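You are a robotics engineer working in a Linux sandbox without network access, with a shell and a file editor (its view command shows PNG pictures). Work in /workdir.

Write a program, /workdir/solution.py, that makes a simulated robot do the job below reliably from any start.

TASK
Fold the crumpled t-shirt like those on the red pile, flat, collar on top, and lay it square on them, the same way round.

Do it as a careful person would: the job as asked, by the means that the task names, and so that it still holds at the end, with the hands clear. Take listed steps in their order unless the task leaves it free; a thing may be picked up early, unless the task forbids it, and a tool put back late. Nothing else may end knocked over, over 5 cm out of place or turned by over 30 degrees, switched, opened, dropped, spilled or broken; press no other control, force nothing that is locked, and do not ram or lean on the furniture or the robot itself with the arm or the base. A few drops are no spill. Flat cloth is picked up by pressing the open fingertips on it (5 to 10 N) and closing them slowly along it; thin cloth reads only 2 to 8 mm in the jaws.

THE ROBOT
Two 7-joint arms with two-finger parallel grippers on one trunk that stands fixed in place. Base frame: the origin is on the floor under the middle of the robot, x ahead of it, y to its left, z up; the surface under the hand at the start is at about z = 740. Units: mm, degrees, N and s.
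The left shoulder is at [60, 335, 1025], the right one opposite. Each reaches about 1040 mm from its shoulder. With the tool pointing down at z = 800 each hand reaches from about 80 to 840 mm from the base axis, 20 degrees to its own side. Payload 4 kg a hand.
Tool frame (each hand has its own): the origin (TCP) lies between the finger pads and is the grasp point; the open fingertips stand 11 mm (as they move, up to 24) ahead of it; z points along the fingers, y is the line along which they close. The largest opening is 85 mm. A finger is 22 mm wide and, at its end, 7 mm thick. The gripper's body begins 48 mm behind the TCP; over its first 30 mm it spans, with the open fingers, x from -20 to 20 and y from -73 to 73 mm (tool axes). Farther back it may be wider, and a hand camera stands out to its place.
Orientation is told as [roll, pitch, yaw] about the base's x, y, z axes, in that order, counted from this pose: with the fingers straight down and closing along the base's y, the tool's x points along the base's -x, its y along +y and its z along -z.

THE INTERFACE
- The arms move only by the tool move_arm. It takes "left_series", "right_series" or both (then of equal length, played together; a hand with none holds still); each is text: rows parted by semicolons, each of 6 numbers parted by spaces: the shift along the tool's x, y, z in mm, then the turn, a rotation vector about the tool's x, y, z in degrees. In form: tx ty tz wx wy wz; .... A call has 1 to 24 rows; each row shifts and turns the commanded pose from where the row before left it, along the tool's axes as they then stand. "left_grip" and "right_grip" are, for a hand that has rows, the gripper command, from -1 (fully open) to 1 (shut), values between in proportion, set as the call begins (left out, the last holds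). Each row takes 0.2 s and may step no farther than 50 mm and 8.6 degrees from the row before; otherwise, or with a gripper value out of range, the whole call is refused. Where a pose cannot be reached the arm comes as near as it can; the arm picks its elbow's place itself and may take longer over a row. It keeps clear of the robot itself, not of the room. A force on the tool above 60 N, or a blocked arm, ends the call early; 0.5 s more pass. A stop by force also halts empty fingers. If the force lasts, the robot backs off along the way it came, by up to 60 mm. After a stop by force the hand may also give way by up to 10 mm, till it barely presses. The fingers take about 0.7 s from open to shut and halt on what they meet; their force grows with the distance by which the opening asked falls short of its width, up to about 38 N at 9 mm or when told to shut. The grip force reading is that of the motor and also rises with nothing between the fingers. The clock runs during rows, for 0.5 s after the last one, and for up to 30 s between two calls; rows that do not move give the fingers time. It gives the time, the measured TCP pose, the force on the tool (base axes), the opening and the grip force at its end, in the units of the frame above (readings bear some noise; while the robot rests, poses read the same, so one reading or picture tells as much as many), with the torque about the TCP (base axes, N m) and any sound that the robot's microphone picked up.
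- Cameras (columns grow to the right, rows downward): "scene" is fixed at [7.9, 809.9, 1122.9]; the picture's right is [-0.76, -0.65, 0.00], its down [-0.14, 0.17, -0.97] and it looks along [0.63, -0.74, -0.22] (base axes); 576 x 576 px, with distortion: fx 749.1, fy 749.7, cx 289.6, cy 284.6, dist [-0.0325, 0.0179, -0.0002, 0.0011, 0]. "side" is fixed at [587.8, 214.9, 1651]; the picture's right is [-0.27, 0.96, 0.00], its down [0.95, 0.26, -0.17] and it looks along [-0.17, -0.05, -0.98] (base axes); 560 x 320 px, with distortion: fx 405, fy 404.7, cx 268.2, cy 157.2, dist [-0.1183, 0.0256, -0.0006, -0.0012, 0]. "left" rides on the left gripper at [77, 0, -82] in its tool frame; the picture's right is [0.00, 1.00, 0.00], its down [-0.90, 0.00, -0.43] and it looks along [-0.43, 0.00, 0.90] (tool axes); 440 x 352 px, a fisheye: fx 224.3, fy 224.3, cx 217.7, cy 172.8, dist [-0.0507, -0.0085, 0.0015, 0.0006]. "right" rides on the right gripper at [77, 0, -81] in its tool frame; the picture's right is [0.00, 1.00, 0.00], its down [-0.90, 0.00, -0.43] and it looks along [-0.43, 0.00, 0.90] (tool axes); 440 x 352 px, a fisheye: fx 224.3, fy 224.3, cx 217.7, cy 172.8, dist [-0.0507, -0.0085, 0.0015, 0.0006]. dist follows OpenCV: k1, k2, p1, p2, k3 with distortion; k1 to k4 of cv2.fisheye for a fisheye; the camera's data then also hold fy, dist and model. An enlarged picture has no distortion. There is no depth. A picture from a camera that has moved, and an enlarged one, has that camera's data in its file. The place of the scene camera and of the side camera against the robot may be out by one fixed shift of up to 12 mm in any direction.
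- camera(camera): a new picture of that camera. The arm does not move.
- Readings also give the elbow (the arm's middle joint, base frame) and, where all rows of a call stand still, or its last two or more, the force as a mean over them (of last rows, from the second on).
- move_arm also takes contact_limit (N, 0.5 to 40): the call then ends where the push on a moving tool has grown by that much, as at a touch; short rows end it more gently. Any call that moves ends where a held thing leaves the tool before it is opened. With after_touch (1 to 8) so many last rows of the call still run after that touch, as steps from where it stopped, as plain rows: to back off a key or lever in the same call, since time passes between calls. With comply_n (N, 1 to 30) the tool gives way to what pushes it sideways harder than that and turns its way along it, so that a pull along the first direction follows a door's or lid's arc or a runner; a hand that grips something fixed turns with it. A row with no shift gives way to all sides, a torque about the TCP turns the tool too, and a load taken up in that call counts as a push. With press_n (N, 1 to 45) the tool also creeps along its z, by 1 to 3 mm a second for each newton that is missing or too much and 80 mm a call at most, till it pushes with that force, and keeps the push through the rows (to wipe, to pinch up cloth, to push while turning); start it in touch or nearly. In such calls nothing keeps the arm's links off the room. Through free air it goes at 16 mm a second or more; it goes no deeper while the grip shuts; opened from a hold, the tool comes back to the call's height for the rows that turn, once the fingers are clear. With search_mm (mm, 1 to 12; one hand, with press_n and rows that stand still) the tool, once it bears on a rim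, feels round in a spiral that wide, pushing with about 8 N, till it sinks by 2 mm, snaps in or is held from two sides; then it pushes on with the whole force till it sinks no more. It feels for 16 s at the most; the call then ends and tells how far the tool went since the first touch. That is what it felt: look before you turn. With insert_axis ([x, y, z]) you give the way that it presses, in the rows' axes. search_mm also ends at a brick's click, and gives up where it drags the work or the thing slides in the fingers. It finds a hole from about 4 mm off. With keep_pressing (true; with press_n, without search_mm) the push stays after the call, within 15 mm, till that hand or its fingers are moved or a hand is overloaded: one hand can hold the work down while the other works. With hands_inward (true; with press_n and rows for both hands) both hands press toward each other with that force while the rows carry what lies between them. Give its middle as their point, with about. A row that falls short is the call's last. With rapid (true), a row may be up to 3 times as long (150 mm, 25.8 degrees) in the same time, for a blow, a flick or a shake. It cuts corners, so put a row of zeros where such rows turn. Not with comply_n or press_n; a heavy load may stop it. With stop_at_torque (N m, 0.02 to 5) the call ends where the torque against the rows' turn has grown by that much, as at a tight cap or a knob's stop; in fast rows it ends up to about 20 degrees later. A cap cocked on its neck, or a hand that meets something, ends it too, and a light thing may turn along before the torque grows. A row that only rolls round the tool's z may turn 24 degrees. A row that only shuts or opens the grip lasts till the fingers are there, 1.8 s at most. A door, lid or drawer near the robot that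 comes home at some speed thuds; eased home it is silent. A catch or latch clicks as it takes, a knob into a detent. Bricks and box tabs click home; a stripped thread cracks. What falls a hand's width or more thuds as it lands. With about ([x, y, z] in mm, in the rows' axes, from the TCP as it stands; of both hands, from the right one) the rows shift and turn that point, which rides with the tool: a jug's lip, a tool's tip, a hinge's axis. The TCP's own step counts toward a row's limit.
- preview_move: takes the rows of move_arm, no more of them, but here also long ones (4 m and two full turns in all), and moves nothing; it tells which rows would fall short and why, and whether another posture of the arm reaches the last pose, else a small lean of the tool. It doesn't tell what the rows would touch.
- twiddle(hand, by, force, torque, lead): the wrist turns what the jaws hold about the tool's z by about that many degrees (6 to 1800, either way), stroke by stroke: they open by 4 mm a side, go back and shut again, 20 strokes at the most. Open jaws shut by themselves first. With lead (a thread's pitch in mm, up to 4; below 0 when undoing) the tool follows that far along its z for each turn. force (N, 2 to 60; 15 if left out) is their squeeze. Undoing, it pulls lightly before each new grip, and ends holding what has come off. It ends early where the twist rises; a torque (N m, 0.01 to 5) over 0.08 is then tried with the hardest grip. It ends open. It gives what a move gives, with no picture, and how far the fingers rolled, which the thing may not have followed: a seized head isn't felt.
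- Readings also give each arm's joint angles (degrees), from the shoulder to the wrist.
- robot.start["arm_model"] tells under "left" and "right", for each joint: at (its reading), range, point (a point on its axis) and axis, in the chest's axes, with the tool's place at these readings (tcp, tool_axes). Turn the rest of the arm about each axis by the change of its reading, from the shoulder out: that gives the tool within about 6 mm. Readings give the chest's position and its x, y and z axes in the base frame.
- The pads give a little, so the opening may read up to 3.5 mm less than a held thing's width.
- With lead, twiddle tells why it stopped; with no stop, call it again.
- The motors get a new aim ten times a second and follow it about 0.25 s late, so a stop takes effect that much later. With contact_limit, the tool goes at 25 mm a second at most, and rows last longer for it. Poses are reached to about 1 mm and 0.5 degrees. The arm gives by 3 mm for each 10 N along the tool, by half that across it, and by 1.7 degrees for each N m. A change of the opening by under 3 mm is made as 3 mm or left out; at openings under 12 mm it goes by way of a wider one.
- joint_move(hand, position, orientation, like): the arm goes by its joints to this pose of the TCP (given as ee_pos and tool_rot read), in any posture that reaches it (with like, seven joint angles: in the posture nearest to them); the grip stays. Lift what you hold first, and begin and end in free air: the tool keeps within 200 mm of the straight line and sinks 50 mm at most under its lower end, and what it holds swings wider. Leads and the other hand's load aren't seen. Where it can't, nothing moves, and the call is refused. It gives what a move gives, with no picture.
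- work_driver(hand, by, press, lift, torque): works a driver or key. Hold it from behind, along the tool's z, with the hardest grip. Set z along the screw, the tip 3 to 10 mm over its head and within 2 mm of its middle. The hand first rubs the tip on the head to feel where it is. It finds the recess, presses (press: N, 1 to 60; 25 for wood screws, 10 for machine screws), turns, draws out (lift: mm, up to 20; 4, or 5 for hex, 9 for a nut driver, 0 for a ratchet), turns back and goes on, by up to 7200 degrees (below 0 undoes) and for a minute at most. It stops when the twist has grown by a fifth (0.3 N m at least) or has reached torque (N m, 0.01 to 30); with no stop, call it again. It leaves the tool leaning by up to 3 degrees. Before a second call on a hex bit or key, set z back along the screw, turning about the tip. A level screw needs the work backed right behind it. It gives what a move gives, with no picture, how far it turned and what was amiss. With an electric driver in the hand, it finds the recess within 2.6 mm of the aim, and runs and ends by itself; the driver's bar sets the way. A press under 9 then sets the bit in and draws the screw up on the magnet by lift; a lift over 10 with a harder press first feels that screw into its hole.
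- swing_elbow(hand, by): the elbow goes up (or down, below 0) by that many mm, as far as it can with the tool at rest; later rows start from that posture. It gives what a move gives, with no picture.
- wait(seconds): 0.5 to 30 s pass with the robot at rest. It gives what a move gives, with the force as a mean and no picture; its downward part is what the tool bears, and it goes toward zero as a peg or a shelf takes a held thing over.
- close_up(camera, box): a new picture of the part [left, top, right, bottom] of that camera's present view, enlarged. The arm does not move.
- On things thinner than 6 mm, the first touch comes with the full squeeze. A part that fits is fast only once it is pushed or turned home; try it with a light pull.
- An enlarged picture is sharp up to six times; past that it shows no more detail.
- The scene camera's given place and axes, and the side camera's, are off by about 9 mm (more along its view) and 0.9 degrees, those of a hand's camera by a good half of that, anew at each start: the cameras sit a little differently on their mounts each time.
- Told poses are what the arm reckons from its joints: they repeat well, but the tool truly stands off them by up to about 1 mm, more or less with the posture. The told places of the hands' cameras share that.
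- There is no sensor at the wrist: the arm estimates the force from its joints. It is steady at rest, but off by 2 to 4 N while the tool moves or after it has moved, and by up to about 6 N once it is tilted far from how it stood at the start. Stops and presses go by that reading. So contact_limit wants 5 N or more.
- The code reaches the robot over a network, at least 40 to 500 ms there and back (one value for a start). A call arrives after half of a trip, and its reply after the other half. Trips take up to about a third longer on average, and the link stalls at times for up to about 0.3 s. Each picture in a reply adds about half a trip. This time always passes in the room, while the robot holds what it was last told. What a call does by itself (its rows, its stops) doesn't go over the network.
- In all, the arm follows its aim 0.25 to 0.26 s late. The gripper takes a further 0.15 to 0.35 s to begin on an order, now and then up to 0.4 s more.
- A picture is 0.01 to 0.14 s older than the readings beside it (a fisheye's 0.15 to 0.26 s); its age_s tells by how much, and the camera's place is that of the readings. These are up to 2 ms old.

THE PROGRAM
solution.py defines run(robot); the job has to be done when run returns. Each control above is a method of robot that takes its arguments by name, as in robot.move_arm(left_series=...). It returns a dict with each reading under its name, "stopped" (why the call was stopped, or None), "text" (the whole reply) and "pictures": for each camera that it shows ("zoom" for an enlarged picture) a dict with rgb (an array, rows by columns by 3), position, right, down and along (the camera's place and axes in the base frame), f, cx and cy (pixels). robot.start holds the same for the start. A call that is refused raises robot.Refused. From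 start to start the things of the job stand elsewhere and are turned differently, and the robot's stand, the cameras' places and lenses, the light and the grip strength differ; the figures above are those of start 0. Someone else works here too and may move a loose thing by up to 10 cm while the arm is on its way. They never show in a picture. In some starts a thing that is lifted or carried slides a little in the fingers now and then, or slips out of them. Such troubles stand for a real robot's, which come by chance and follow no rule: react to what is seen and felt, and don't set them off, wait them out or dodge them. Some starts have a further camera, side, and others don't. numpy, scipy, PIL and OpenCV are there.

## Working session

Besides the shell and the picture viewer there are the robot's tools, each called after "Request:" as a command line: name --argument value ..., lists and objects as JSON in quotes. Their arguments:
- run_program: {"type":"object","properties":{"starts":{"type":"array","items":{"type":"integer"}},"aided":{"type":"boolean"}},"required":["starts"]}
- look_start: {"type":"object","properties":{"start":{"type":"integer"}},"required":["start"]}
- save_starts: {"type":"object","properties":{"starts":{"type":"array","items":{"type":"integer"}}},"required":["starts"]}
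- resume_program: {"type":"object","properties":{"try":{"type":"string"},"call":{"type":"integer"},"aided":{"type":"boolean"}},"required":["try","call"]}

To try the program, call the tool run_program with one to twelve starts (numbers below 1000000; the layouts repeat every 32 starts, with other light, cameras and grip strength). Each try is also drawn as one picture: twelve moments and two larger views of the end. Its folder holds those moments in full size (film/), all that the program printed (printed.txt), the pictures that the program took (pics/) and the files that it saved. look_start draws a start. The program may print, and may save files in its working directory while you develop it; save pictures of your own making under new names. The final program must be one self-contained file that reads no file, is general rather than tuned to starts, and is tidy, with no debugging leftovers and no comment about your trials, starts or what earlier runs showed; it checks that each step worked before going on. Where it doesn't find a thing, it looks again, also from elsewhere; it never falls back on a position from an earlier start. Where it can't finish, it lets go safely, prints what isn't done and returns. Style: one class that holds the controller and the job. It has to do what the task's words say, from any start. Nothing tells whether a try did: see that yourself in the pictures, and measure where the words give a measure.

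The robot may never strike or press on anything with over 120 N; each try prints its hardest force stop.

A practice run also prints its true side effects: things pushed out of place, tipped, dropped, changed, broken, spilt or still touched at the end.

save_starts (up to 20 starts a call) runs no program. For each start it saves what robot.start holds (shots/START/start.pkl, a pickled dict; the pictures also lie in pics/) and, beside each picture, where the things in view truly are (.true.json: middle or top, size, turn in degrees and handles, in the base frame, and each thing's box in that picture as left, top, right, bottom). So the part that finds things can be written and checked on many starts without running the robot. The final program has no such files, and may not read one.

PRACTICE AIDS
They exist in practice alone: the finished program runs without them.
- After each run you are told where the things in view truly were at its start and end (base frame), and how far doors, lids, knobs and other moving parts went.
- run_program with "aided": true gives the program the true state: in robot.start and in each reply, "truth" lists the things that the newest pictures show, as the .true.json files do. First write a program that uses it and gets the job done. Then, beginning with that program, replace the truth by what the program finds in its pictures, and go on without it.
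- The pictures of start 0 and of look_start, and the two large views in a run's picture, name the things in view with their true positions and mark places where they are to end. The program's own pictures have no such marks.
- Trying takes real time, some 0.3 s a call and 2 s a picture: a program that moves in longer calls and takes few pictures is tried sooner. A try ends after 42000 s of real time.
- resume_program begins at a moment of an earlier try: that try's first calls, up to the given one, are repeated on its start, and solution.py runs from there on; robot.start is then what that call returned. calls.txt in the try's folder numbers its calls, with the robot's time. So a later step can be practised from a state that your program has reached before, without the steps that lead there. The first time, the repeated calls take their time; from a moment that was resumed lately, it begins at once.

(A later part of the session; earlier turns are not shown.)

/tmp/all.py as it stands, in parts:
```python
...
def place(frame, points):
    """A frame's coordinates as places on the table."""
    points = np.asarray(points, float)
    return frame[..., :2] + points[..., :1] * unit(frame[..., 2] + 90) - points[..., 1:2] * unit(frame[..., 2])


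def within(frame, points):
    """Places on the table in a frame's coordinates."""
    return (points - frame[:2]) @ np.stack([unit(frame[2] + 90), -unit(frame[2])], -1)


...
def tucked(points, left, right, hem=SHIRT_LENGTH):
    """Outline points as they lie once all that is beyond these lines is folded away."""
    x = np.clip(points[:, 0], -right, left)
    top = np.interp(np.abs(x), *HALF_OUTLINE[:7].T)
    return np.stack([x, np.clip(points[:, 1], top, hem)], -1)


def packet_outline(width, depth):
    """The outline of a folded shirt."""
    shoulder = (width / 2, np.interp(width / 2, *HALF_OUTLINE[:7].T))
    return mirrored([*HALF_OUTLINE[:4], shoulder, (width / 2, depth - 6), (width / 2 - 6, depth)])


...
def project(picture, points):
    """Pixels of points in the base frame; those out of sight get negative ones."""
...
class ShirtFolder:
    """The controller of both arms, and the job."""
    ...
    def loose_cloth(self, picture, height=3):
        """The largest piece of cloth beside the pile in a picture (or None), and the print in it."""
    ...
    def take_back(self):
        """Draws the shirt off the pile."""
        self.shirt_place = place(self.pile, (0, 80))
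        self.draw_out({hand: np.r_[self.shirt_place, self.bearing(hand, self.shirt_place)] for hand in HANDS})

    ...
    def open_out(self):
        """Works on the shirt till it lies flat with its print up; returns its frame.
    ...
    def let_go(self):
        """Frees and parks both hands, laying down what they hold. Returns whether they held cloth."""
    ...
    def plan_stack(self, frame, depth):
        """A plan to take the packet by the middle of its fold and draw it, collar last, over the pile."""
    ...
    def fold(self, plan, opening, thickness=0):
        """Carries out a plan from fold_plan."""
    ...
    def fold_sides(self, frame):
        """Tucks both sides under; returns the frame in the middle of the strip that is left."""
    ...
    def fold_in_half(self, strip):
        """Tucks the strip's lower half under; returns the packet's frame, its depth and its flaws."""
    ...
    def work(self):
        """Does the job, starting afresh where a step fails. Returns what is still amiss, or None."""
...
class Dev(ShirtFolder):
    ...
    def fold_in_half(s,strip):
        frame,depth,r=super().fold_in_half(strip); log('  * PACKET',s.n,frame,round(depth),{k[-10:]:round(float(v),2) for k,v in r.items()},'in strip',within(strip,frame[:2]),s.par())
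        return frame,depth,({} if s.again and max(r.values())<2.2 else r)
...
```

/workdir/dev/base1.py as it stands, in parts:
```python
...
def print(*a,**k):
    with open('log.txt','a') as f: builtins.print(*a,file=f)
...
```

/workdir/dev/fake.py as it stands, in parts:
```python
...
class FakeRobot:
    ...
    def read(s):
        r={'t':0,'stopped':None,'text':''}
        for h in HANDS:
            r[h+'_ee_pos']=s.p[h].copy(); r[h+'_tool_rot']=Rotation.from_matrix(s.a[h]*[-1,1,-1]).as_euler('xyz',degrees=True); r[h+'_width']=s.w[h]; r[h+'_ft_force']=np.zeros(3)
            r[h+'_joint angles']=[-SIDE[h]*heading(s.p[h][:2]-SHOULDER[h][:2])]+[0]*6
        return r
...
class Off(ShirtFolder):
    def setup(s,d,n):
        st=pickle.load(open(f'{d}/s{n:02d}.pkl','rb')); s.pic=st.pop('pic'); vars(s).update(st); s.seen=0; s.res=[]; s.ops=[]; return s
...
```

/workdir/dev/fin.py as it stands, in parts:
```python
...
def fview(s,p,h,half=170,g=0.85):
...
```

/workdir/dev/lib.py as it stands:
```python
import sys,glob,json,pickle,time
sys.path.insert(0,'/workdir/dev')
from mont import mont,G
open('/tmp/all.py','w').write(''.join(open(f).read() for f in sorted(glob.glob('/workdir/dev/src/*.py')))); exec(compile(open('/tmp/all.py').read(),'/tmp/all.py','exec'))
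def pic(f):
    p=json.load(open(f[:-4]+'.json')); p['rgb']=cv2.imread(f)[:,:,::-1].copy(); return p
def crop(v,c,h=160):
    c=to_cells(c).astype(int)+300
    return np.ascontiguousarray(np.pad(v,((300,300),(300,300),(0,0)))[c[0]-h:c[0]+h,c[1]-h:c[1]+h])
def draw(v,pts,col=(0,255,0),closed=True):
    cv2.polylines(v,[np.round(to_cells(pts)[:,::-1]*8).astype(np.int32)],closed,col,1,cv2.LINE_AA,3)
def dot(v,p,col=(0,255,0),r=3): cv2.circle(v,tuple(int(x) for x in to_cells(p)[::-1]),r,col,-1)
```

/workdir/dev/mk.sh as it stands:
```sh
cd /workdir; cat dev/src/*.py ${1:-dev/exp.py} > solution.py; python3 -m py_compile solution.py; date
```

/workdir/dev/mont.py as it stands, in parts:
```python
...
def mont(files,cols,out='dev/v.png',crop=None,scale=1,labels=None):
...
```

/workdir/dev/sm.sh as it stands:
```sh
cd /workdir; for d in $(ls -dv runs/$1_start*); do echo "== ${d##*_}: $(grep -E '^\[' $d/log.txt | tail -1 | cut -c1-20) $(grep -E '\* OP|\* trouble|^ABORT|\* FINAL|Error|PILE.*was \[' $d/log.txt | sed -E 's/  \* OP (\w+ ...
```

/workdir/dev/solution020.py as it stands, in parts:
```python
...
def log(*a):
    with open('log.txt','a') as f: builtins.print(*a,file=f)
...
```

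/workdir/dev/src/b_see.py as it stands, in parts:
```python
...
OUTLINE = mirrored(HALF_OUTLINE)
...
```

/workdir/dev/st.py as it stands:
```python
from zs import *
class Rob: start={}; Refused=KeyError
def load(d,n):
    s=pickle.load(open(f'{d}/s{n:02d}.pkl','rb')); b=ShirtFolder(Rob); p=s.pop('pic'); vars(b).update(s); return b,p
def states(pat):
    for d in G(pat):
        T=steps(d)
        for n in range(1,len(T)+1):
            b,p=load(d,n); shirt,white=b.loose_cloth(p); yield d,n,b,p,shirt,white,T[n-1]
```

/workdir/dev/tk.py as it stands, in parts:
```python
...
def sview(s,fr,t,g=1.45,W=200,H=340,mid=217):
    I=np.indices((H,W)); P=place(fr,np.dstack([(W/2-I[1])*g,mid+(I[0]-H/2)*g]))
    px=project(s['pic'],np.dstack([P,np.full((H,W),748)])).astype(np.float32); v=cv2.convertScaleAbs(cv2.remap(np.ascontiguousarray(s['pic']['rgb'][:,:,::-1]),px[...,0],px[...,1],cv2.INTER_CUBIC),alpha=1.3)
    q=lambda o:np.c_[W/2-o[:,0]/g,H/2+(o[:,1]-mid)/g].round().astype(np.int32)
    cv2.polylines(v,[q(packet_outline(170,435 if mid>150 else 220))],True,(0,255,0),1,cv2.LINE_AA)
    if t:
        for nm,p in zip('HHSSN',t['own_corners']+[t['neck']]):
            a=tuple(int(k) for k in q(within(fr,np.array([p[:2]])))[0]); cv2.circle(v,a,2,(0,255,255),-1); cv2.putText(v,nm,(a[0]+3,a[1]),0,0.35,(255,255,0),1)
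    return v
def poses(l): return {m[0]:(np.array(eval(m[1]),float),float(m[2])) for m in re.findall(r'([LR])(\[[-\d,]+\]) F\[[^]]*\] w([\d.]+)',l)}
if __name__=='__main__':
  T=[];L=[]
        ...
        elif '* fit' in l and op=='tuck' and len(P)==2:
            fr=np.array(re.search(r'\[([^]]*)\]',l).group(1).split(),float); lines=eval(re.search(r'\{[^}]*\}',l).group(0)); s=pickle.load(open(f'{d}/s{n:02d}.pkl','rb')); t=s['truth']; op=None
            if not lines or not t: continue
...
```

```bash
cd /workdir; tail -4 /tmp/o0; cat > dev/exp.py <<'E'
class Exp(Dev):
    limit=9000; again=True
    def vary(s):
        k=s.id+s.finals
        s.iron=s.id%4!=1; s.taper=(4,0,8)[k%3]; s.stack_style=k%2; s.stack_opening=(55,55,42,42)[k%4]
@guarded
def run(robot):
    e=Exp(robot); e.vary(); log(e.work())
E
cat > dev/smoke.py <<'E'
from fake import *
class T(Off):
    def see_shirt(s,height=3): return s.script.pop(0)
    def pinch(s,plan,opening,thickness=0): ShirtFolder.pinch(s,plan,opening,thickness)
b=T(FakeRobot()).setup('runs/020_start16',7); sh,wh=b.loose_cloth(b.pic)
def st(d,n,h=3): o=Off(FakeRobot()).setup(d,n); return o.loose_cloth(o.pic,h)
b.script=[st('runs/020_start16',n) for n in (6,7,8,9)]+[st('runs/025_start16',10,15)]; b.held=None
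f=b.open_out(); print(f,b.shirt_length)
f=b.fold_sides(f); print(f,b.shirt_length)
f,d,fl=b.fold_in_half(f); print(f,d,fl)
for b.stack_style in (0,1): b.fold(b.plan_stack(f,d),55)
b.robot.w['left']=3.; b.state=b.robot.read(); print(b.let_go(),b.shirt_place)
b.take_back()
E
python3 dev/smoke.py
```

```text
18 near 224.0 pile [524. -45.  15.] frame [710. 342.  20.] 10s 
      tL 3/0.3 l(0,9,0>-30) r(-0,-3,0>-8) | tR 3/0.2 l(1,-3,0>17) r(0,1,0>23) | half 5/0.2 l(0,1,-0>-8) r(0,-3,-2>34) | st 1/0.0 l(0,-5,18>35)
20 near 434.0 pile [ 826. -310.  332.] frame [ 652. -116.  280.] 25s 
      tL 8/0.1 r(-0,-4,0>3) l(0,-2,0>18) | tR 2/0.0 r(0,1,0>-30) l(0,-3,0>25) | half 6/0.7 l(1,-11,-1>-30) r(0,11,1>-15) | st 30/2.3 r(2,17,-7>-33)
[771.7 176.8  17.6] 423.89761042107045
[777.2 179.4  17.5] 425.6708130279253
[642.8 135.5  21.6] 219.12961330257795 {'its size is off': np.float64(0.3191670915966938), 'a part sticks out': np.float64(0.544485520850636), "it isn't square": np.float32(1.5325714), "its collar isn't in the middle": np.float64(0.08897810344913834)}
True [448.1 111.5]
```

```bash
cd /workdir; sh dev/mk.sh; cp -r dev/src dev/src026
```

```text
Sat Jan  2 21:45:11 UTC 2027
```

Request:
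run_program --starts '[24,25,26,27,28,29,30,31,0,3,9,15]' --aided true

```text
start 24: the program ran to its end; ended at 951 s after 380 calls; force stops 0; side effects: promo shirt is still touched; picture: runs/026_start24/film.png
truly, at the start (base frame, mm): red kids t-shirt middle [657.0, 6.0, 766.0], its own corners (two of the hem, then the upper outer ends) [[672.0, -7.0, 741.0], [659.0, 59.0, 741.0], [651.0, 101.0, 745.0], [695.0, -86.0, 741.0]], the middle of its top edge [696.0, 114.0, 741.0], 24% lying open; folded kids t-shirt middle [754.0, -232.0, 771.0], turned -92.0 degrees; folded kids t-shirt middle [764.0, -231.0, 750.0], turned -94.0 degrees
truly, at the end (base frame, mm): red kids t-shirt middle [620.0, 126.0, 747.0], its own corners (two of the hem, then the upper outer ends) [[434.0, 235.0, 767.0], [430.0, -37.0, 754.0], [708.0, -43.0, 749.0], [701.0, 295.0, 748.0]], the middle of its top edge [812.0, 123.0, 746.0], 85% lying open; folded kids t-shirt middle [754.0, -232.0, 771.0], turned -92.0 degrees; folded kids t-shirt middle [764.0, -231.0, 750.0], turned -94.0 degrees

start 25: the program ran to its end; ended at 765 s after 256 calls; force stops 0; side effects: none; picture: runs/026_start25/film.png
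truly, at the start (base frame, mm): red kids t-shirt middle [512.0, 260.0, 766.0], its own corners (two of the hem, then the upper outer ends) [[530.0, 255.0, 741.0], [490.0, 309.0, 741.0], [465.0, 343.0, 745.0], [585.0, 194.0, 741.0]], the middle of its top edge [499.0, 374.0, 741.0], 24% lying open; folded kids t-shirt middle [453.0, -54.0, 771.0], turned -54.0 degrees; folded kids t-shirt middle [457.0, -49.0, 750.0], turned -57.0 degrees
truly, at the end (base frame, mm): red kids t-shirt middle [454.0, -59.0, 796.0], its own corners (two of the hem, then the upper outer ends) [[512.0, 32.0, 787.0], [549.0, -28.0, 796.0], [480.0, 11.0, 792.0], [517.0, -61.0, 807.0]], the middle of its top edge [546.0, -4.0, 792.0], 27% lying open

start 26: the program ran to its end; ended at 740 s after 277 calls; force stops 0; side effects: none; picture: runs/026_start26/film.png
truly, at the start (base frame, mm): red kids t-shirt middle [574.0, 387.0, 766.0], its own corners (two of the hem, then the upper outer ends) [[593.0, 383.0, 741.0], [551.0, 435.0, 741.0], [525.0, 468.0, 745.0], [650.0, 323.0, 741.0]], the middle of its top edge [558.0, 501.0, 741.0], 24% lying open; folded kids t-shirt middle [489.0, 186.0, 771.0], turned -121.0 degrees; folded kids t-shirt middle [497.0, 189.0, 750.0], turned -124.0 degrees
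truly, at the end (base frame, mm): red kids t-shirt middle [497.0, 187.0, 800.0], its own corners (two of the hem, then the upper outer ends) [[613.0, 165.0, 783.0], [522.0, 128.0, 798.0], [543.0, 160.0, 812.0], [532.0, 142.0, 800.0]], the middle of its top edge [564.0, 103.0, 782.0], 26% lying open

start 27: the program ran to its end; ended at 1064 s after 386 calls; force stops 0; side effects: none; picture: runs/026_start27/film.png
truly, at the start (base frame, mm): red kids t-shirt middle [588.0, 283.0, 766.0], its own corners (two of the hem, then the upper outer ends) [[607.0, 280.0, 741.0], [562.0, 329.0, 741.0], [533.0, 360.0, 745.0], [668.0, 225.0, 741.0]], the middle of its top edge [564.0, 395.0, 741.0], 24% lying open; folded kids t-shirt middle [530.0, -66.0, 771.0], turned -69.0 degrees; folded kids t-shirt middle [538.0, -57.0, 750.0], turned -72.0 degrees
truly, at the end (base frame, mm): red kids t-shirt middle [546.0, -62.0, 802.0], its own corners (two of the hem, then the upper outer ends) [[643.0, 37.0, 783.0], [644.0, -75.0, 793.0], [592.0, -96.0, 784.0], [580.0, -79.0, 831.0]], the middle of its top edge [643.0, -26.0, 800.0], 25% lying open

start 28: the program ran to its end; ended at 1029 s after 397 calls; force stops 0; side effects: promo shirt is still touched; picture: runs/026_start28/film.png
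truly, at the start (base frame, mm): red kids t-shirt middle [601.0, 170.0, 766.0], its own corners (two of the hem, then the upper outer ends) [[617.0, 158.0, 741.0], [600.0, 223.0, 741.0], [589.0, 264.0, 745.0], [644.0, 81.0, 741.0]], the middle of its top edge [633.0, 280.0, 741.0], 24% lying open; folded kids t-shirt middle [613.0, -219.0, 771.0], turned -80.0 degrees; folded kids t-shirt middle [624.0, -207.0, 750.0], turned -83.0 degrees
truly, at the end (base frame, mm): red kids t-shirt middle [751.0, -201.0, 885.0], its own corners (two of the hem, then the upper outer ends) [[714.0, -178.0, 787.0], [760.0, -257.0, 771.0], [731.0, -152.0, 840.0], [783.0, -227.0, 840.0]], the middle of its top edge [795.0, -211.0, 767.0], 11% lying open; folded kids t-shirt middle [613.0, -219.0, 771.0], turned -80.0 degrees; folded kids t-shirt middle [624.0, -207.0, 750.0], turned -83.0 degrees

start 29: the program ran to its end; ended at 1068 s after 377 calls; force stops 0; side effects: promo shirt is still touched; picture: runs/026_start29/film.png
truly, at the start (base frame, mm): red kids t-shirt middle [677.0, -34.0, 766.0], its own corners (two of the hem, then the upper outer ends) [[694.0, -44.0, 741.0], [670.0, 19.0, 741.0], [655.0, 58.0, 745.0], [730.0, -118.0, 741.0]], the middle of its top edge [697.0, 79.0, 741.0], 24% lying open; folded kids t-shirt middle [696.0, -333.0, 771.0], turned -107.0 degrees; folded kids t-shirt middle [705.0, -331.0, 750.0], turned -109.0 degrees
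truly, at the end (base frame, mm): red kids t-shirt middle [749.0, 23.0, 752.0], its own corners (two of the hem, then the upper outer ends) [[775.0, 235.0, 745.0], [580.0, 140.0, 741.0], [743.0, 97.0, 763.0], [693.0, -13.0, 766.0]], the middle of its top edge [762.0, -152.0, 742.0], 38% lying open; folded kids t-shirt middle [705.0, -331.0, 750.0], turned -109.0 degrees; folded kids t-shirt middle [696.0, -333.0, 771.0], turned -107.0 degrees

start 30: the program ran to its end; ended at 1051 s after 358 calls; force stops 0; side effects: promo shirt is still touched; picture: runs/026_start30/film.png
truly, at the start (base frame, mm): red kids t-shirt middle [549.0, -49.0, 766.0], its own corners (two of the hem, then the upper outer ends) [[565.0, -59.0, 741.0], [543.0, 4.0, 741.0], [530.0, 44.0, 745.0], [598.0, -135.0, 741.0]], the middle of its top edge [573.0, 64.0, 741.0], 24% lying open; folded kids t-shirt middle [621.0, -324.0, 771.0], turned -83.0 degrees; folded kids t-shirt middle [633.0, -315.0, 750.0], turned -86.0 degrees
truly, at the end (base frame, mm): red kids t-shirt middle [653.0, 204.0, 765.0], its own corners (two of the hem, then the upper outer ends) [[533.0, 80.0, 742.0], [574.0, 42.0, 747.0], [682.0, 222.0, 741.0], [591.0, 295.0, 744.0]], the middle of its top edge [662.0, 279.0, 750.0], 40% lying open; folded kids t-shirt middle [633.0, -315.0, 750.0], turned -86.0 degrees; folded kids t-shirt middle [621.0, -324.0, 771.0], turned -83.0 degrees

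start 31: the program ran to its end; ended at 566 s after 246 calls; force stops 0; side effects: none; picture: runs/026_start31/film.png
truly, at the start (base frame, mm): red kids t-shirt middle [451.0, 38.0, 766.0], its own corners (two of the hem, then the upper outer ends) [[465.0, 26.0, 741.0], [454.0, 92.0, 741.0], [447.0, 133.0, 745.0], [485.0, -54.0, 741.0]], the middle of its top edge [493.0, 145.0, 741.0], 24% lying open; folded kids t-shirt middle [516.0, -302.0, 771.0], turned -83.0 degrees; folded kids t-shirt middle [528.0, -293.0, 750.0], turned -86.0 degrees
truly, at the end (base frame, mm): red kids t-shirt middle [536.0, -291.0, 797.0], its own corners (two of the hem, then the upper outer ends) [[629.0, -283.0, 783.0], [611.0, -287.0, 806.0], [591.0, -332.0, 789.0], [623.0, -213.0, 771.0]], the middle of its top edge [643.0, -287.0, 783.0], 26% lying open; folded kids t-shirt middle [516.0, -302.0, 771.0], turned -83.0 degrees; folded kids t-shirt middle [528.0, -293.0, 750.0], turned -86.0 degrees

start 0: the program ran to its end; ended at 1133 s after 394 calls; force stops 0; side effects: promo shirt is still touched; picture: runs/026_start0/film.png
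truly, at the start (base frame, mm): red kids t-shirt middle [618.0, 325.0, 766.0], its own corners (two of the hem, then the upper outer ends) [[637.0, 324.0, 741.0], [586.0, 369.0, 741.0], [555.0, 396.0, 745.0], [703.0, 276.0, 741.0]], the middle of its top edge [582.0, 435.0, 741.0], 24% lying open; folded kids t-shirt middle [595.0, -15.0, 771.0], turned -96.0 degrees; folded kids t-shirt middle [605.0, -18.0, 750.0], turned -98.0 degrees
truly, at the end (base frame, mm): red kids t-shirt middle [535.0, 297.0, 748.0], its own corners (two of the hem, then the upper outer ends) [[338.0, 283.0, 742.0], [372.0, 213.0, 742.0], [603.0, 379.0, 741.0], [619.0, 300.0, 746.0]], the middle of its top edge [692.0, 356.0, 742.0], 43% lying open; folded kids t-shirt middle [594.0, -17.0, 750.0], turned -98.0 degrees; folded kids t-shirt middle [584.0, -14.0, 771.0], turned -96.0 degrees

start 3: the program ran to its end; ended at 1066 s after 428 calls; force stops 0; side effects: promo shirt is still touched; picture: runs/026_start3/film.png
truly, at the start (base frame, mm): red kids t-shirt middle [489.0, 324.0, 766.0], its own corners (two of the hem, then the upper outer ends) [[508.0, 320.0, 741.0], [466.0, 372.0, 741.0], [439.0, 405.0, 745.0], [565.0, 261.0, 741.0]], the middle of its top edge [473.0, 438.0, 741.0], 24% lying open; folded kids t-shirt middle [428.0, -31.0, 771.0], turned -85.0 degrees; folded kids t-shirt middle [440.0, -24.0, 750.0], turned -88.0 degrees
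truly, at the end (base frame, mm): red kids t-shirt middle [584.0, 439.0, 756.0], its own corners (two of the hem, then the upper outer ends) [[589.0, 373.0, 742.0], [472.0, 420.0, 742.0], [473.0, 321.0, 741.0], [567.0, 407.0, 752.0]], the middle of its top edge [552.0, 398.0, 752.0], 28% lying open; folded kids t-shirt middle [440.0, -24.0, 750.0], turned -88.0 degrees; folded kids t-shirt middle [428.0, -31.0, 771.0], turned -85.0 degrees

start 9: the program ran to its end; ended at 1054 s after 364 calls; force stops 0; side effects: promo shirt is still touched; picture: runs/026_start9/film.png
truly, at the start (base frame, mm): red kids t-shirt middle [473.0, 390.0, 766.0], its own corners (two of the hem, then the upper outer ends) [[492.0, 390.0, 741.0], [441.0, 433.0, 741.0], [409.0, 460.0, 745.0], [560.0, 342.0, 741.0]], the middle of its top edge [435.0, 499.0, 741.0], 24% lying open; folded kids t-shirt middle [400.0, 86.0, 771.0], turned -117.0 degrees; folded kids t-shirt middle [409.0, 90.0, 750.0], turned -120.0 degrees
truly, at the end (base frame, mm): red kids t-shirt middle [546.0, 347.0, 751.0], its own corners (two of the hem, then the upper outer ends) [[677.0, 501.0, 754.0], [535.0, 486.0, 742.0], [465.0, 187.0, 748.0], [461.0, 420.0, 743.0]], the middle of its top edge [538.0, 184.0, 751.0], 43% lying open; folded kids t-shirt middle [409.0, 90.0, 750.0], turned -120.0 degrees; folded kids t-shirt middle [400.0, 86.0, 771.0], turned -117.0 degrees

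start 15: the program ran to its end; ended at 1047 s after 384 calls; force stops 0; side effects: promo shirt is still touched; picture: runs/026_start15/film.png
truly, at the start (base frame, mm): red kids t-shirt middle [491.0, 344.0, 766.0], its own corners (two of the hem, then the upper outer ends) [[507.0, 333.0, 741.0], [488.0, 397.0, 741.0], [475.0, 438.0, 745.0], [537.0, 256.0, 741.0]], the middle of its top edge [519.0, 455.0, 741.0], 24% lying open; folded kids t-shirt middle [471.0, 64.0, 771.0], turned -72.0 degrees; folded kids t-shirt middle [480.0, 74.0, 750.0], turned -75.0 degrees
truly, at the end (base frame, mm): red kids t-shirt middle [277.0, 207.0, 756.0], its own corners (two of the hem, then the upper outer ends) [[232.0, 156.0, 742.0], [266.0, 124.0, 753.0], [415.0, 272.0, 742.0], [245.0, 347.0, 741.0]], the middle of its top edge [318.0, 362.0, 781.0], 38% lying open; folded kids t-shirt middle [471.0, 64.0, 771.0], turned -72.0 degrees; folded kids t-shirt middle [480.0, 74.0, 750.0], turned -75.0 degrees
```

```bash
cd /workdir; sh dev/sm.sh 026; grep -E "\* (PACKET|FINAL)" runs/026_*/log.txt | sed -E 's/runs.026_start//; s/.log.txt//' | cut -c1-260
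```

```text
== start0: [ 8987] #393 t=1130. strip sp sp sp hem sh hem sh tuck tuck half stack FINAL take_back sp sp sp hem sh tuck tuck half ABORT time 
== start3: [ 8915] #427 t=1059. strip sp sp sp sp strip sp sp hem turn sh hem tuck tuck half [!its size is off, a part sticks out] strip sp hem tuck tuck half stack [!the arms would fall short] strip sp ABORT time 
== start9: [ 8926] #362 t=1047. strip sp sp [!the cloth slipped from the fingers] sp sp turn turn hem tuck tuck half stack [!the arms would fall short] strip sp sp [!the cloth slipped from the fingers] strip sp sp sp sp ABORT time 
== start15: [ 8996] #383 t=1036. strip sp sp sp turn [!the arms would fall short] turn [!the arms would fall short] turn hem turn sh [!the arms would fall short] [!the arms can't lay the shirt out] sh [!the left hand fell short] strip sp sp sp sp strip sp turn [!the arms can't lay the shirt out] [!the arms can't lay the shirt out] [!the arms can't lay the shirt out] strip sp ABORT time 
== start24: [ 8971] #379 t=947.8 strip sp sp sp sp turn sp hem sh tuck tuck half stack FINAL take_back sp sp sp sp turn hem ABORT time 
== start25: [ 6470] #256 t=764.6 strip sp sp sp hem turn hem sh hem tuck tuck half stack FINAL ABORT done 
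== start26: [ 7145] #277 t=739.8 strip sp sp sp sp strip sp sp hem turn tuck tuck half stack FINAL ABORT done 
== start27: [ 8484] #386 t=1064. strip sp sp hem sh hem tuck tuck half stack FINAL take_back hem sp turn hem sh tuck tuck half stack FINAL ABORT done 
== start28: [ 8962] #396 t=1023. strip sp sp sp turn turn hem tuck tuck half stack FINAL take_back sp hem sh hem sh tuck tuck half stack ABORT time 
== start29: [ 8882] #376 t=1062. strip sp hem sp turn hem sh hem tuck tuck half stack FINAL take_back sp sp sp sp strip sp sp ABORT time 
== start30: [ 8959] #357 t=1046. strip sp sp sp sp strip sp sp hem turn hem sp turn hem turn hem turn sp sp ABORT time 
== start31: [ 6448] #246 t=565.9 strip sp sp hem sp turn hem sh tuck tuck half stack FINAL ABORT done 
0:  * PACKET 12 [608.5 332.7  24. ] 221 {'ize is off': 0.85, 'sticks out': 0.85, "n't square": 0.66, 'the middle': 0.41} in strip [  4.8 136. ] iron1 t4 h70 o55 s0
0:  * FINAL 1 {'ize is off': 1.36, 'sticks out': 1.64, "n't square": 0.62, 'the middle': 0.76, 'es are off': 0.95, 'lies askew': 0.37} pile [707.3 -26.2  -6.6] [181.1 223.7] 771 par iron1 t4 h70 o55 s0
0:    frame,depth,r=super().fold_in_half(strip); log('  * PACKET',s.n,frame,round(depth),{k[-10:]:round(float(v),2) for k,v in r.items()},'in strip',within(strip,frame[:2]),s.par())
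24:  * PACKET 13 [693.6 184.1  28.2] 217 {'ize is off': 0.69, 'sticks out': 0.32, "n't square": 0.62, 'the middle': 0.22} in strip [  1.2 140.5] iron1 t4 h70 o55 s0
24:  * FINAL 1 {'ize is off': 2.03, 'sticks out': 2.53, "n't square": 0.48, 'the middle': 0.77, 'es are off': 1.31, 'lies askew': 0.02} pile [ 860.3 -230.5   -0.4] [178.  218.4] 776 par iron1 t4 h70 o55 s0
25:  * PACKET 13 [507.3 329.5  30. ] 216 {'ize is off': 0.6, 'sticks out': 0.65, "n't square": 1.02, 'the middle': 0.66} in strip [  7.5 138.2] iron0 t0 h70 o55 s1
25:  * FINAL 1 {'ize is off': 0.48, 'sticks out': 0.44, "n't square": 0.71, 'the middle': 0.59, 'es are off': 0.7, 'lies askew': 0.1} pile [543.1  10.1  35.4] [178.9 220. ] 772 par iron0 t0 h70 o55 s1
26:  * PACKET 14 [809.1 -66.3  30.2] 222 {'ize is off': 0.84, 'sticks out': 1.13, "n't square": 0.68, 'the middle': 0.4} in strip [ -4.7 144.8] iron1 t8 h70 o42 s0
26:  * FINAL 1 {'ize is off': 0.62, 'sticks out': 0.91, "n't square": 1.16, 'the middle': 1.01, 'es are off': 0.75, 'lies askew': 0.5} pile [587.6 129.2 328.8] [180.  222.8] 771 par iron1 t8 h70 o42 s0
27:  * PACKET 10 [632.8 291.1  19.3] 215 {'ize is off': 1.04, 'sticks out': 1.34, "n't square": 0.54, 'the middle': 0.5} in strip [ -4.1 134.1] iron1 t4 h70 o42 s1
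27:  * FINAL 1 {'ize is off': 0.33, 'sticks out': 0.51, "n't square": 0.69, 'the middle': 0.53, 'es are off': 0.52, 'lies askew': 0.16} pile [628.  -26.   20.8] [172.7 212.7] 789 par iron1 t4 h70 o42 s1
27:  * PACKET 21 [628.1 260.5  22.7] 212 {'ize is off': 1.3, 'sticks out': 1.58, "n't square": 0.4, 'the middle': 0.25} in strip [ 10.2 138.9] iron1 t0 h70 o55 s0
27:  * FINAL 2 {'ize is off': 0.71, 'sticks out': 0.45, "n't square": 0.73, 'the middle': 0.82, 'es are off': 1.16, 'lies askew': 0.11} pile [628.3 -25.8  20.7] [172.7 212.7] 789 par iron1 t0 h70 o55 s0
28:  * PACKET 11 [696.4 136.   18.4] 219 {'ize is off': 0.86, 'sticks out': 1.61, "n't square": 0.62, 'the middle': 0.38} in strip [ -6.3 139.9] iron1 t0 h70 o55 s0
28:  * FINAL 1 {'ize is off': 0.29, 'sticks out': 0.31, "n't square": 0.63, 'the middle': 0.36, 'es are off': 0.64, 'lies askew': 0.08} pile [ 725.4 -198.6   10.2] [181.4 223.5] 775 par iron1 t0 h70 o55 s0
28:  * PACKET 22 [679.6 158.5  22. ] 224 {'ize is off': 0.7, 'sticks out': 1.61, "n't square": 0.73, 'the middle': 0.0} in strip [ -3.5 140.2] iron1 t8 h70 o55 s1
29:  * PACKET 12 [608.1 -30.4 -80.8] 230 {'ize is off': 0.52, 'sticks out': 0.65, "n't square": 0.77, 'the middle': 1.02} in strip [  1.2 131.9] iron0 t8 h70 o55 s1
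29:  * FINAL 1 {'ize is off': 0.84, 'sticks out': 2.13, "n't square": 0.6, 'the middle': 1.41, 'es are off': 1.29, 'lies askew': 0.24} pile [ 803.3 -363.9  343.1] [179.7 221.5] 777 par iron0 t8 h70 o55 s1
3:  * PACKET 16 [470.2 254.4 286.5] 216 {'ize is off': 1.49, 'sticks out': 2.57, "n't square": 0.53, 'the middle': 0.66} in strip [-13.4 143.4] iron1 t4 h70 o42 s1
3:  * PACKET 23 [481.9 250.9 -67.1] 219 {'ize is off': 0.62, 'sticks out': 0.8, "n't square": 0.67, 'the middle': 0.3} in strip [ -4.4 131.8] iron1 t4 h70 o42 s1
31:  * PACKET 12 [516.5  20.9 -38.6] 222 {'ize is off': 0.7, 'sticks out': 0.93, "n't square": 0.58, 'the middle': 0.55} in strip [-13.1 141.7] iron1 t0 h70 o42 s1
31:  * FINAL 1 {'ize is off': 1.6, 'sticks out': 3.13, "n't square": 0.58, 'the middle': 0.53, 'es are off': 1.61, 'lies askew': 0.15} pile [ 631.4 -289.     6. ] [183.9 226.3] 770 par iron1 t0 h70 o42 s1
9:  * PACKET 12 [ 519.3 -200.3    1.9] 212 {'ize is off': 0.36, 'sticks out': 0.88, "n't square": 0.53, 'the middle': 0.04} in strip [  5.2 140.7] iron0 t4 h70 o55 s1
```

```bash
cd /workdir; cat dev/tk.py; cat > dev/ch.py <<'E'
# chain: flat, tuck1, tuck2, packet, final
from tk import *
from fin import fview
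import re
def pv(s,fr,h,half,mid,n=300,out=None):
    g=2*half/n; I=np.indices((n,n)); P=place(fr,np.dstack([half-g*I[1],mid-half+g*I[0]]))
    px=project(s['pic'],np.dstack([P,np.full((n,n),h)])).astype(np.float32); v=cv2.convertScaleAbs(cv2.remap(np.ascontiguousarray(s['pic']['rgb'][:,:,::-1]),px[...,0],px[...,1],cv2.INTER_CUBIC),alpha=1.25)
    q=lambda o:np.c_[(half-o[:,0])/g,(o[:,1]+half-mid)/g].round().astype(np.int32)
    if out is not None: cv2.polylines(v,[q(out)],True,(0,255,0),1,cv2.LINE_AA)
    t=s.get('truth')
    if t:
        for nm,p in zip('HHSSN',t['own_corners']+[t['neck']]):
            c=tuple(int(k) for k in q(within(fr,np.array([p[:2]])))[0]); cv2.circle(v,c,2,(0,255,255),-1); cv2.putText(v,nm,(c[0]+4,c[1]),0,0.4,(255,255,0),1)
        cv2.putText(v,f"top {t['top_z']-740:.0f}",(5,n-8),0,0.5,(0,0,0),1)
    return v
def arr(l): return np.array(re.search(r'\[([^]]*)\]',l).group(1).split(),float)
def chains(pat):
    for d in G(pat):
        n=0; hist=[]; cur=None
        for l in open(d+'/log.txt'):
            if not l.startswith('  * '): continue
            if '* SEE' in l: n=int(l.split()[2])
            elif '* fit' in l: hist=[h for h in hist if h[0]!=n]+[(n,arr(l))]
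            elif '* PACKET' in l:
                if cur: yield cur
                cur=dict(d=d,hist=hist[-3:],n=n,frame=arr(l),par=' '.join(l.split()[-5:]),final=None)
            elif '* FINAL' in l and cur: cur['final']=int(l.split()[2]); yield cur; cur=None
        if cur: yield cur
if __name__=='__main__':
    T=[];L=[];N=int(sys.argv[4]) if len(sys.argv)>4 else 300
    for c in list(chains(sys.argv[1]))[int(sys.argv[2]):int(sys.argv[3])]:
        ld=lambda n:pickle.load(open(f"{c['d']}/s{n:02d}.pkl",'rb')); nm=c['d'][14:]
        for n,fr in c['hist'][::2]: T.append(pv(ld(n),fr,745,250,215,N,tucked(OUTLINE,90,90))); L.append(f'{nm}/{n}')
        T.append(pv(ld(c['n']),c['frame'],755,160,110,N,packet_outline(184,224))); L.append(c['par'])
        if c['final']:
            s=pickle.load(open(f"{c['d']}/final{c['final']}.pkl",'rb')); T.append(fview(s,s['shots'][0],797,160,320/N)[:N,:N]); im=s['shots'][-1]['rgb'][:,:,::-1]
            T.append(np.pad(cv2.resize(im,(int(N*1.5),int(N*1.5*im.shape[0]/im.shape[1]))),((0,N),(0,0),(0,0)))[:N,N//4:N//4+N])
        else: T+=[0*T[-1]]*2
        L+=['','']
    mont(T,5,labels=L)
E
python3 dev/ch.py 'runs/026_*' 0 5 330; cp dev/v.png dev/v1.png; python3 dev/ch.py 'runs/026_*' 5 9 330;  cp dev/v.png dev/v2.png; python3 dev/ch.py 'runs/026_*' 9 14 330
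```

```text
from lib import *
import re
def sview(s,fr,t,g=1.45,W=200,H=340,mid=217):
    I=np.indices((H,W)); P=place(fr,np.dstack([(W/2-I[1])*g,mid+(I[0]-H/2)*g]))
    px=project(s['pic'],np.dstack([P,np.full((H,W),748)])).astype(np.float32); v=cv2.convertScaleAbs(cv2.remap(np.ascontiguousarray(s['pic']['rgb'][:,:,::-1]),px[...,0],px[...,1],cv2.INTER_CUBIC),alpha=1.3)
    q=lambda o:np.c_[W/2-o[:,0]/g,H/2+(o[:,1]-mid)/g].round().astype(np.int32)
    cv2.polylines(v,[q(packet_outline(170,435 if mid>150 else 220))],True,(0,255,0),1,cv2.LINE_AA)
    if t:
        for nm,p in zip('HHSSN',t['own_corners']+[t['neck']]):
            a=tuple(int(k) for k in q(within(fr,np.array([p[:2]])))[0]); cv2.circle(v,a,2,(0,255,255),-1); cv2.putText(v,nm,(a[0]+3,a[1]),0,0.35,(255,255,0),1)
    return v
def poses(l): return {m[0]:(np.array(eval(m[1]),float),float(m[2])) for m in re.findall(r'([LR])(\[[-\d,]+\]) F\[[^]]*\] w([\d.]+)',l)}
if __name__=='__main__':
  T=[];L=[]
  for d in G(sys.argv[1]):
    op=None
    for l in open(d+'/log.txt'):
        if '* OP' in l: op=l.split()[2]; P=[]
        elif op=='tuck' and 'pinch>grip' in l: P=[poses(l)]
        elif op=='tuck' and 'lay_down>grip' in l: P.append(poses(l))
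        elif '* SEE' in l: n=int(l.split()[2])
        elif '* fit' in l and op=='tuck' and len(P)==2:
            fr=np.array(re.search(r'\[([^]]*)\]',l).group(1).split(),float); lines=eval(re.search(r'\{[^}]*\}',l).group(0)); s=pickle.load(open(f'{d}/s{n:02d}.pkl','rb')); t=s['truth']; op=None
            if not lines or not t: continue
            pr=re.findall(r'\[([^]]*)\]',l)[-1].split()
            c=np.array([within(fr,np.array(p[:2])) for p in t['own_corners']+[t['neck']]]).round().astype(int)
            hs=sorted(P[0],key=lambda h:within(fr,P[0][h][0][:2])[1])
            print(d[9:],n,lines,'H',c[:2,0],'S',c[2:4,0],'N',c[4,0],*[f"| {h} yaw{wrap(P[0][h][0][3]-fr[2],180):.0f}>{wrap(P[1][h][0][3]-fr[2],180):.0f} p{P[0][h][0][4]:.0f}>{P[1][h][0][4]:.0f} r{abs(P[1][h][0][5]):.0f} w{P[0][h][1]}" for h in hs])
            if len(lines)==2: T.append(sview(s,np.r_[place(fr,((lines[1]-lines[-1])/2,0)),fr[2]],t)); L.append(f'{d[14:]}/{n}')
  mont(T,9,labels=L,scale=1)
```

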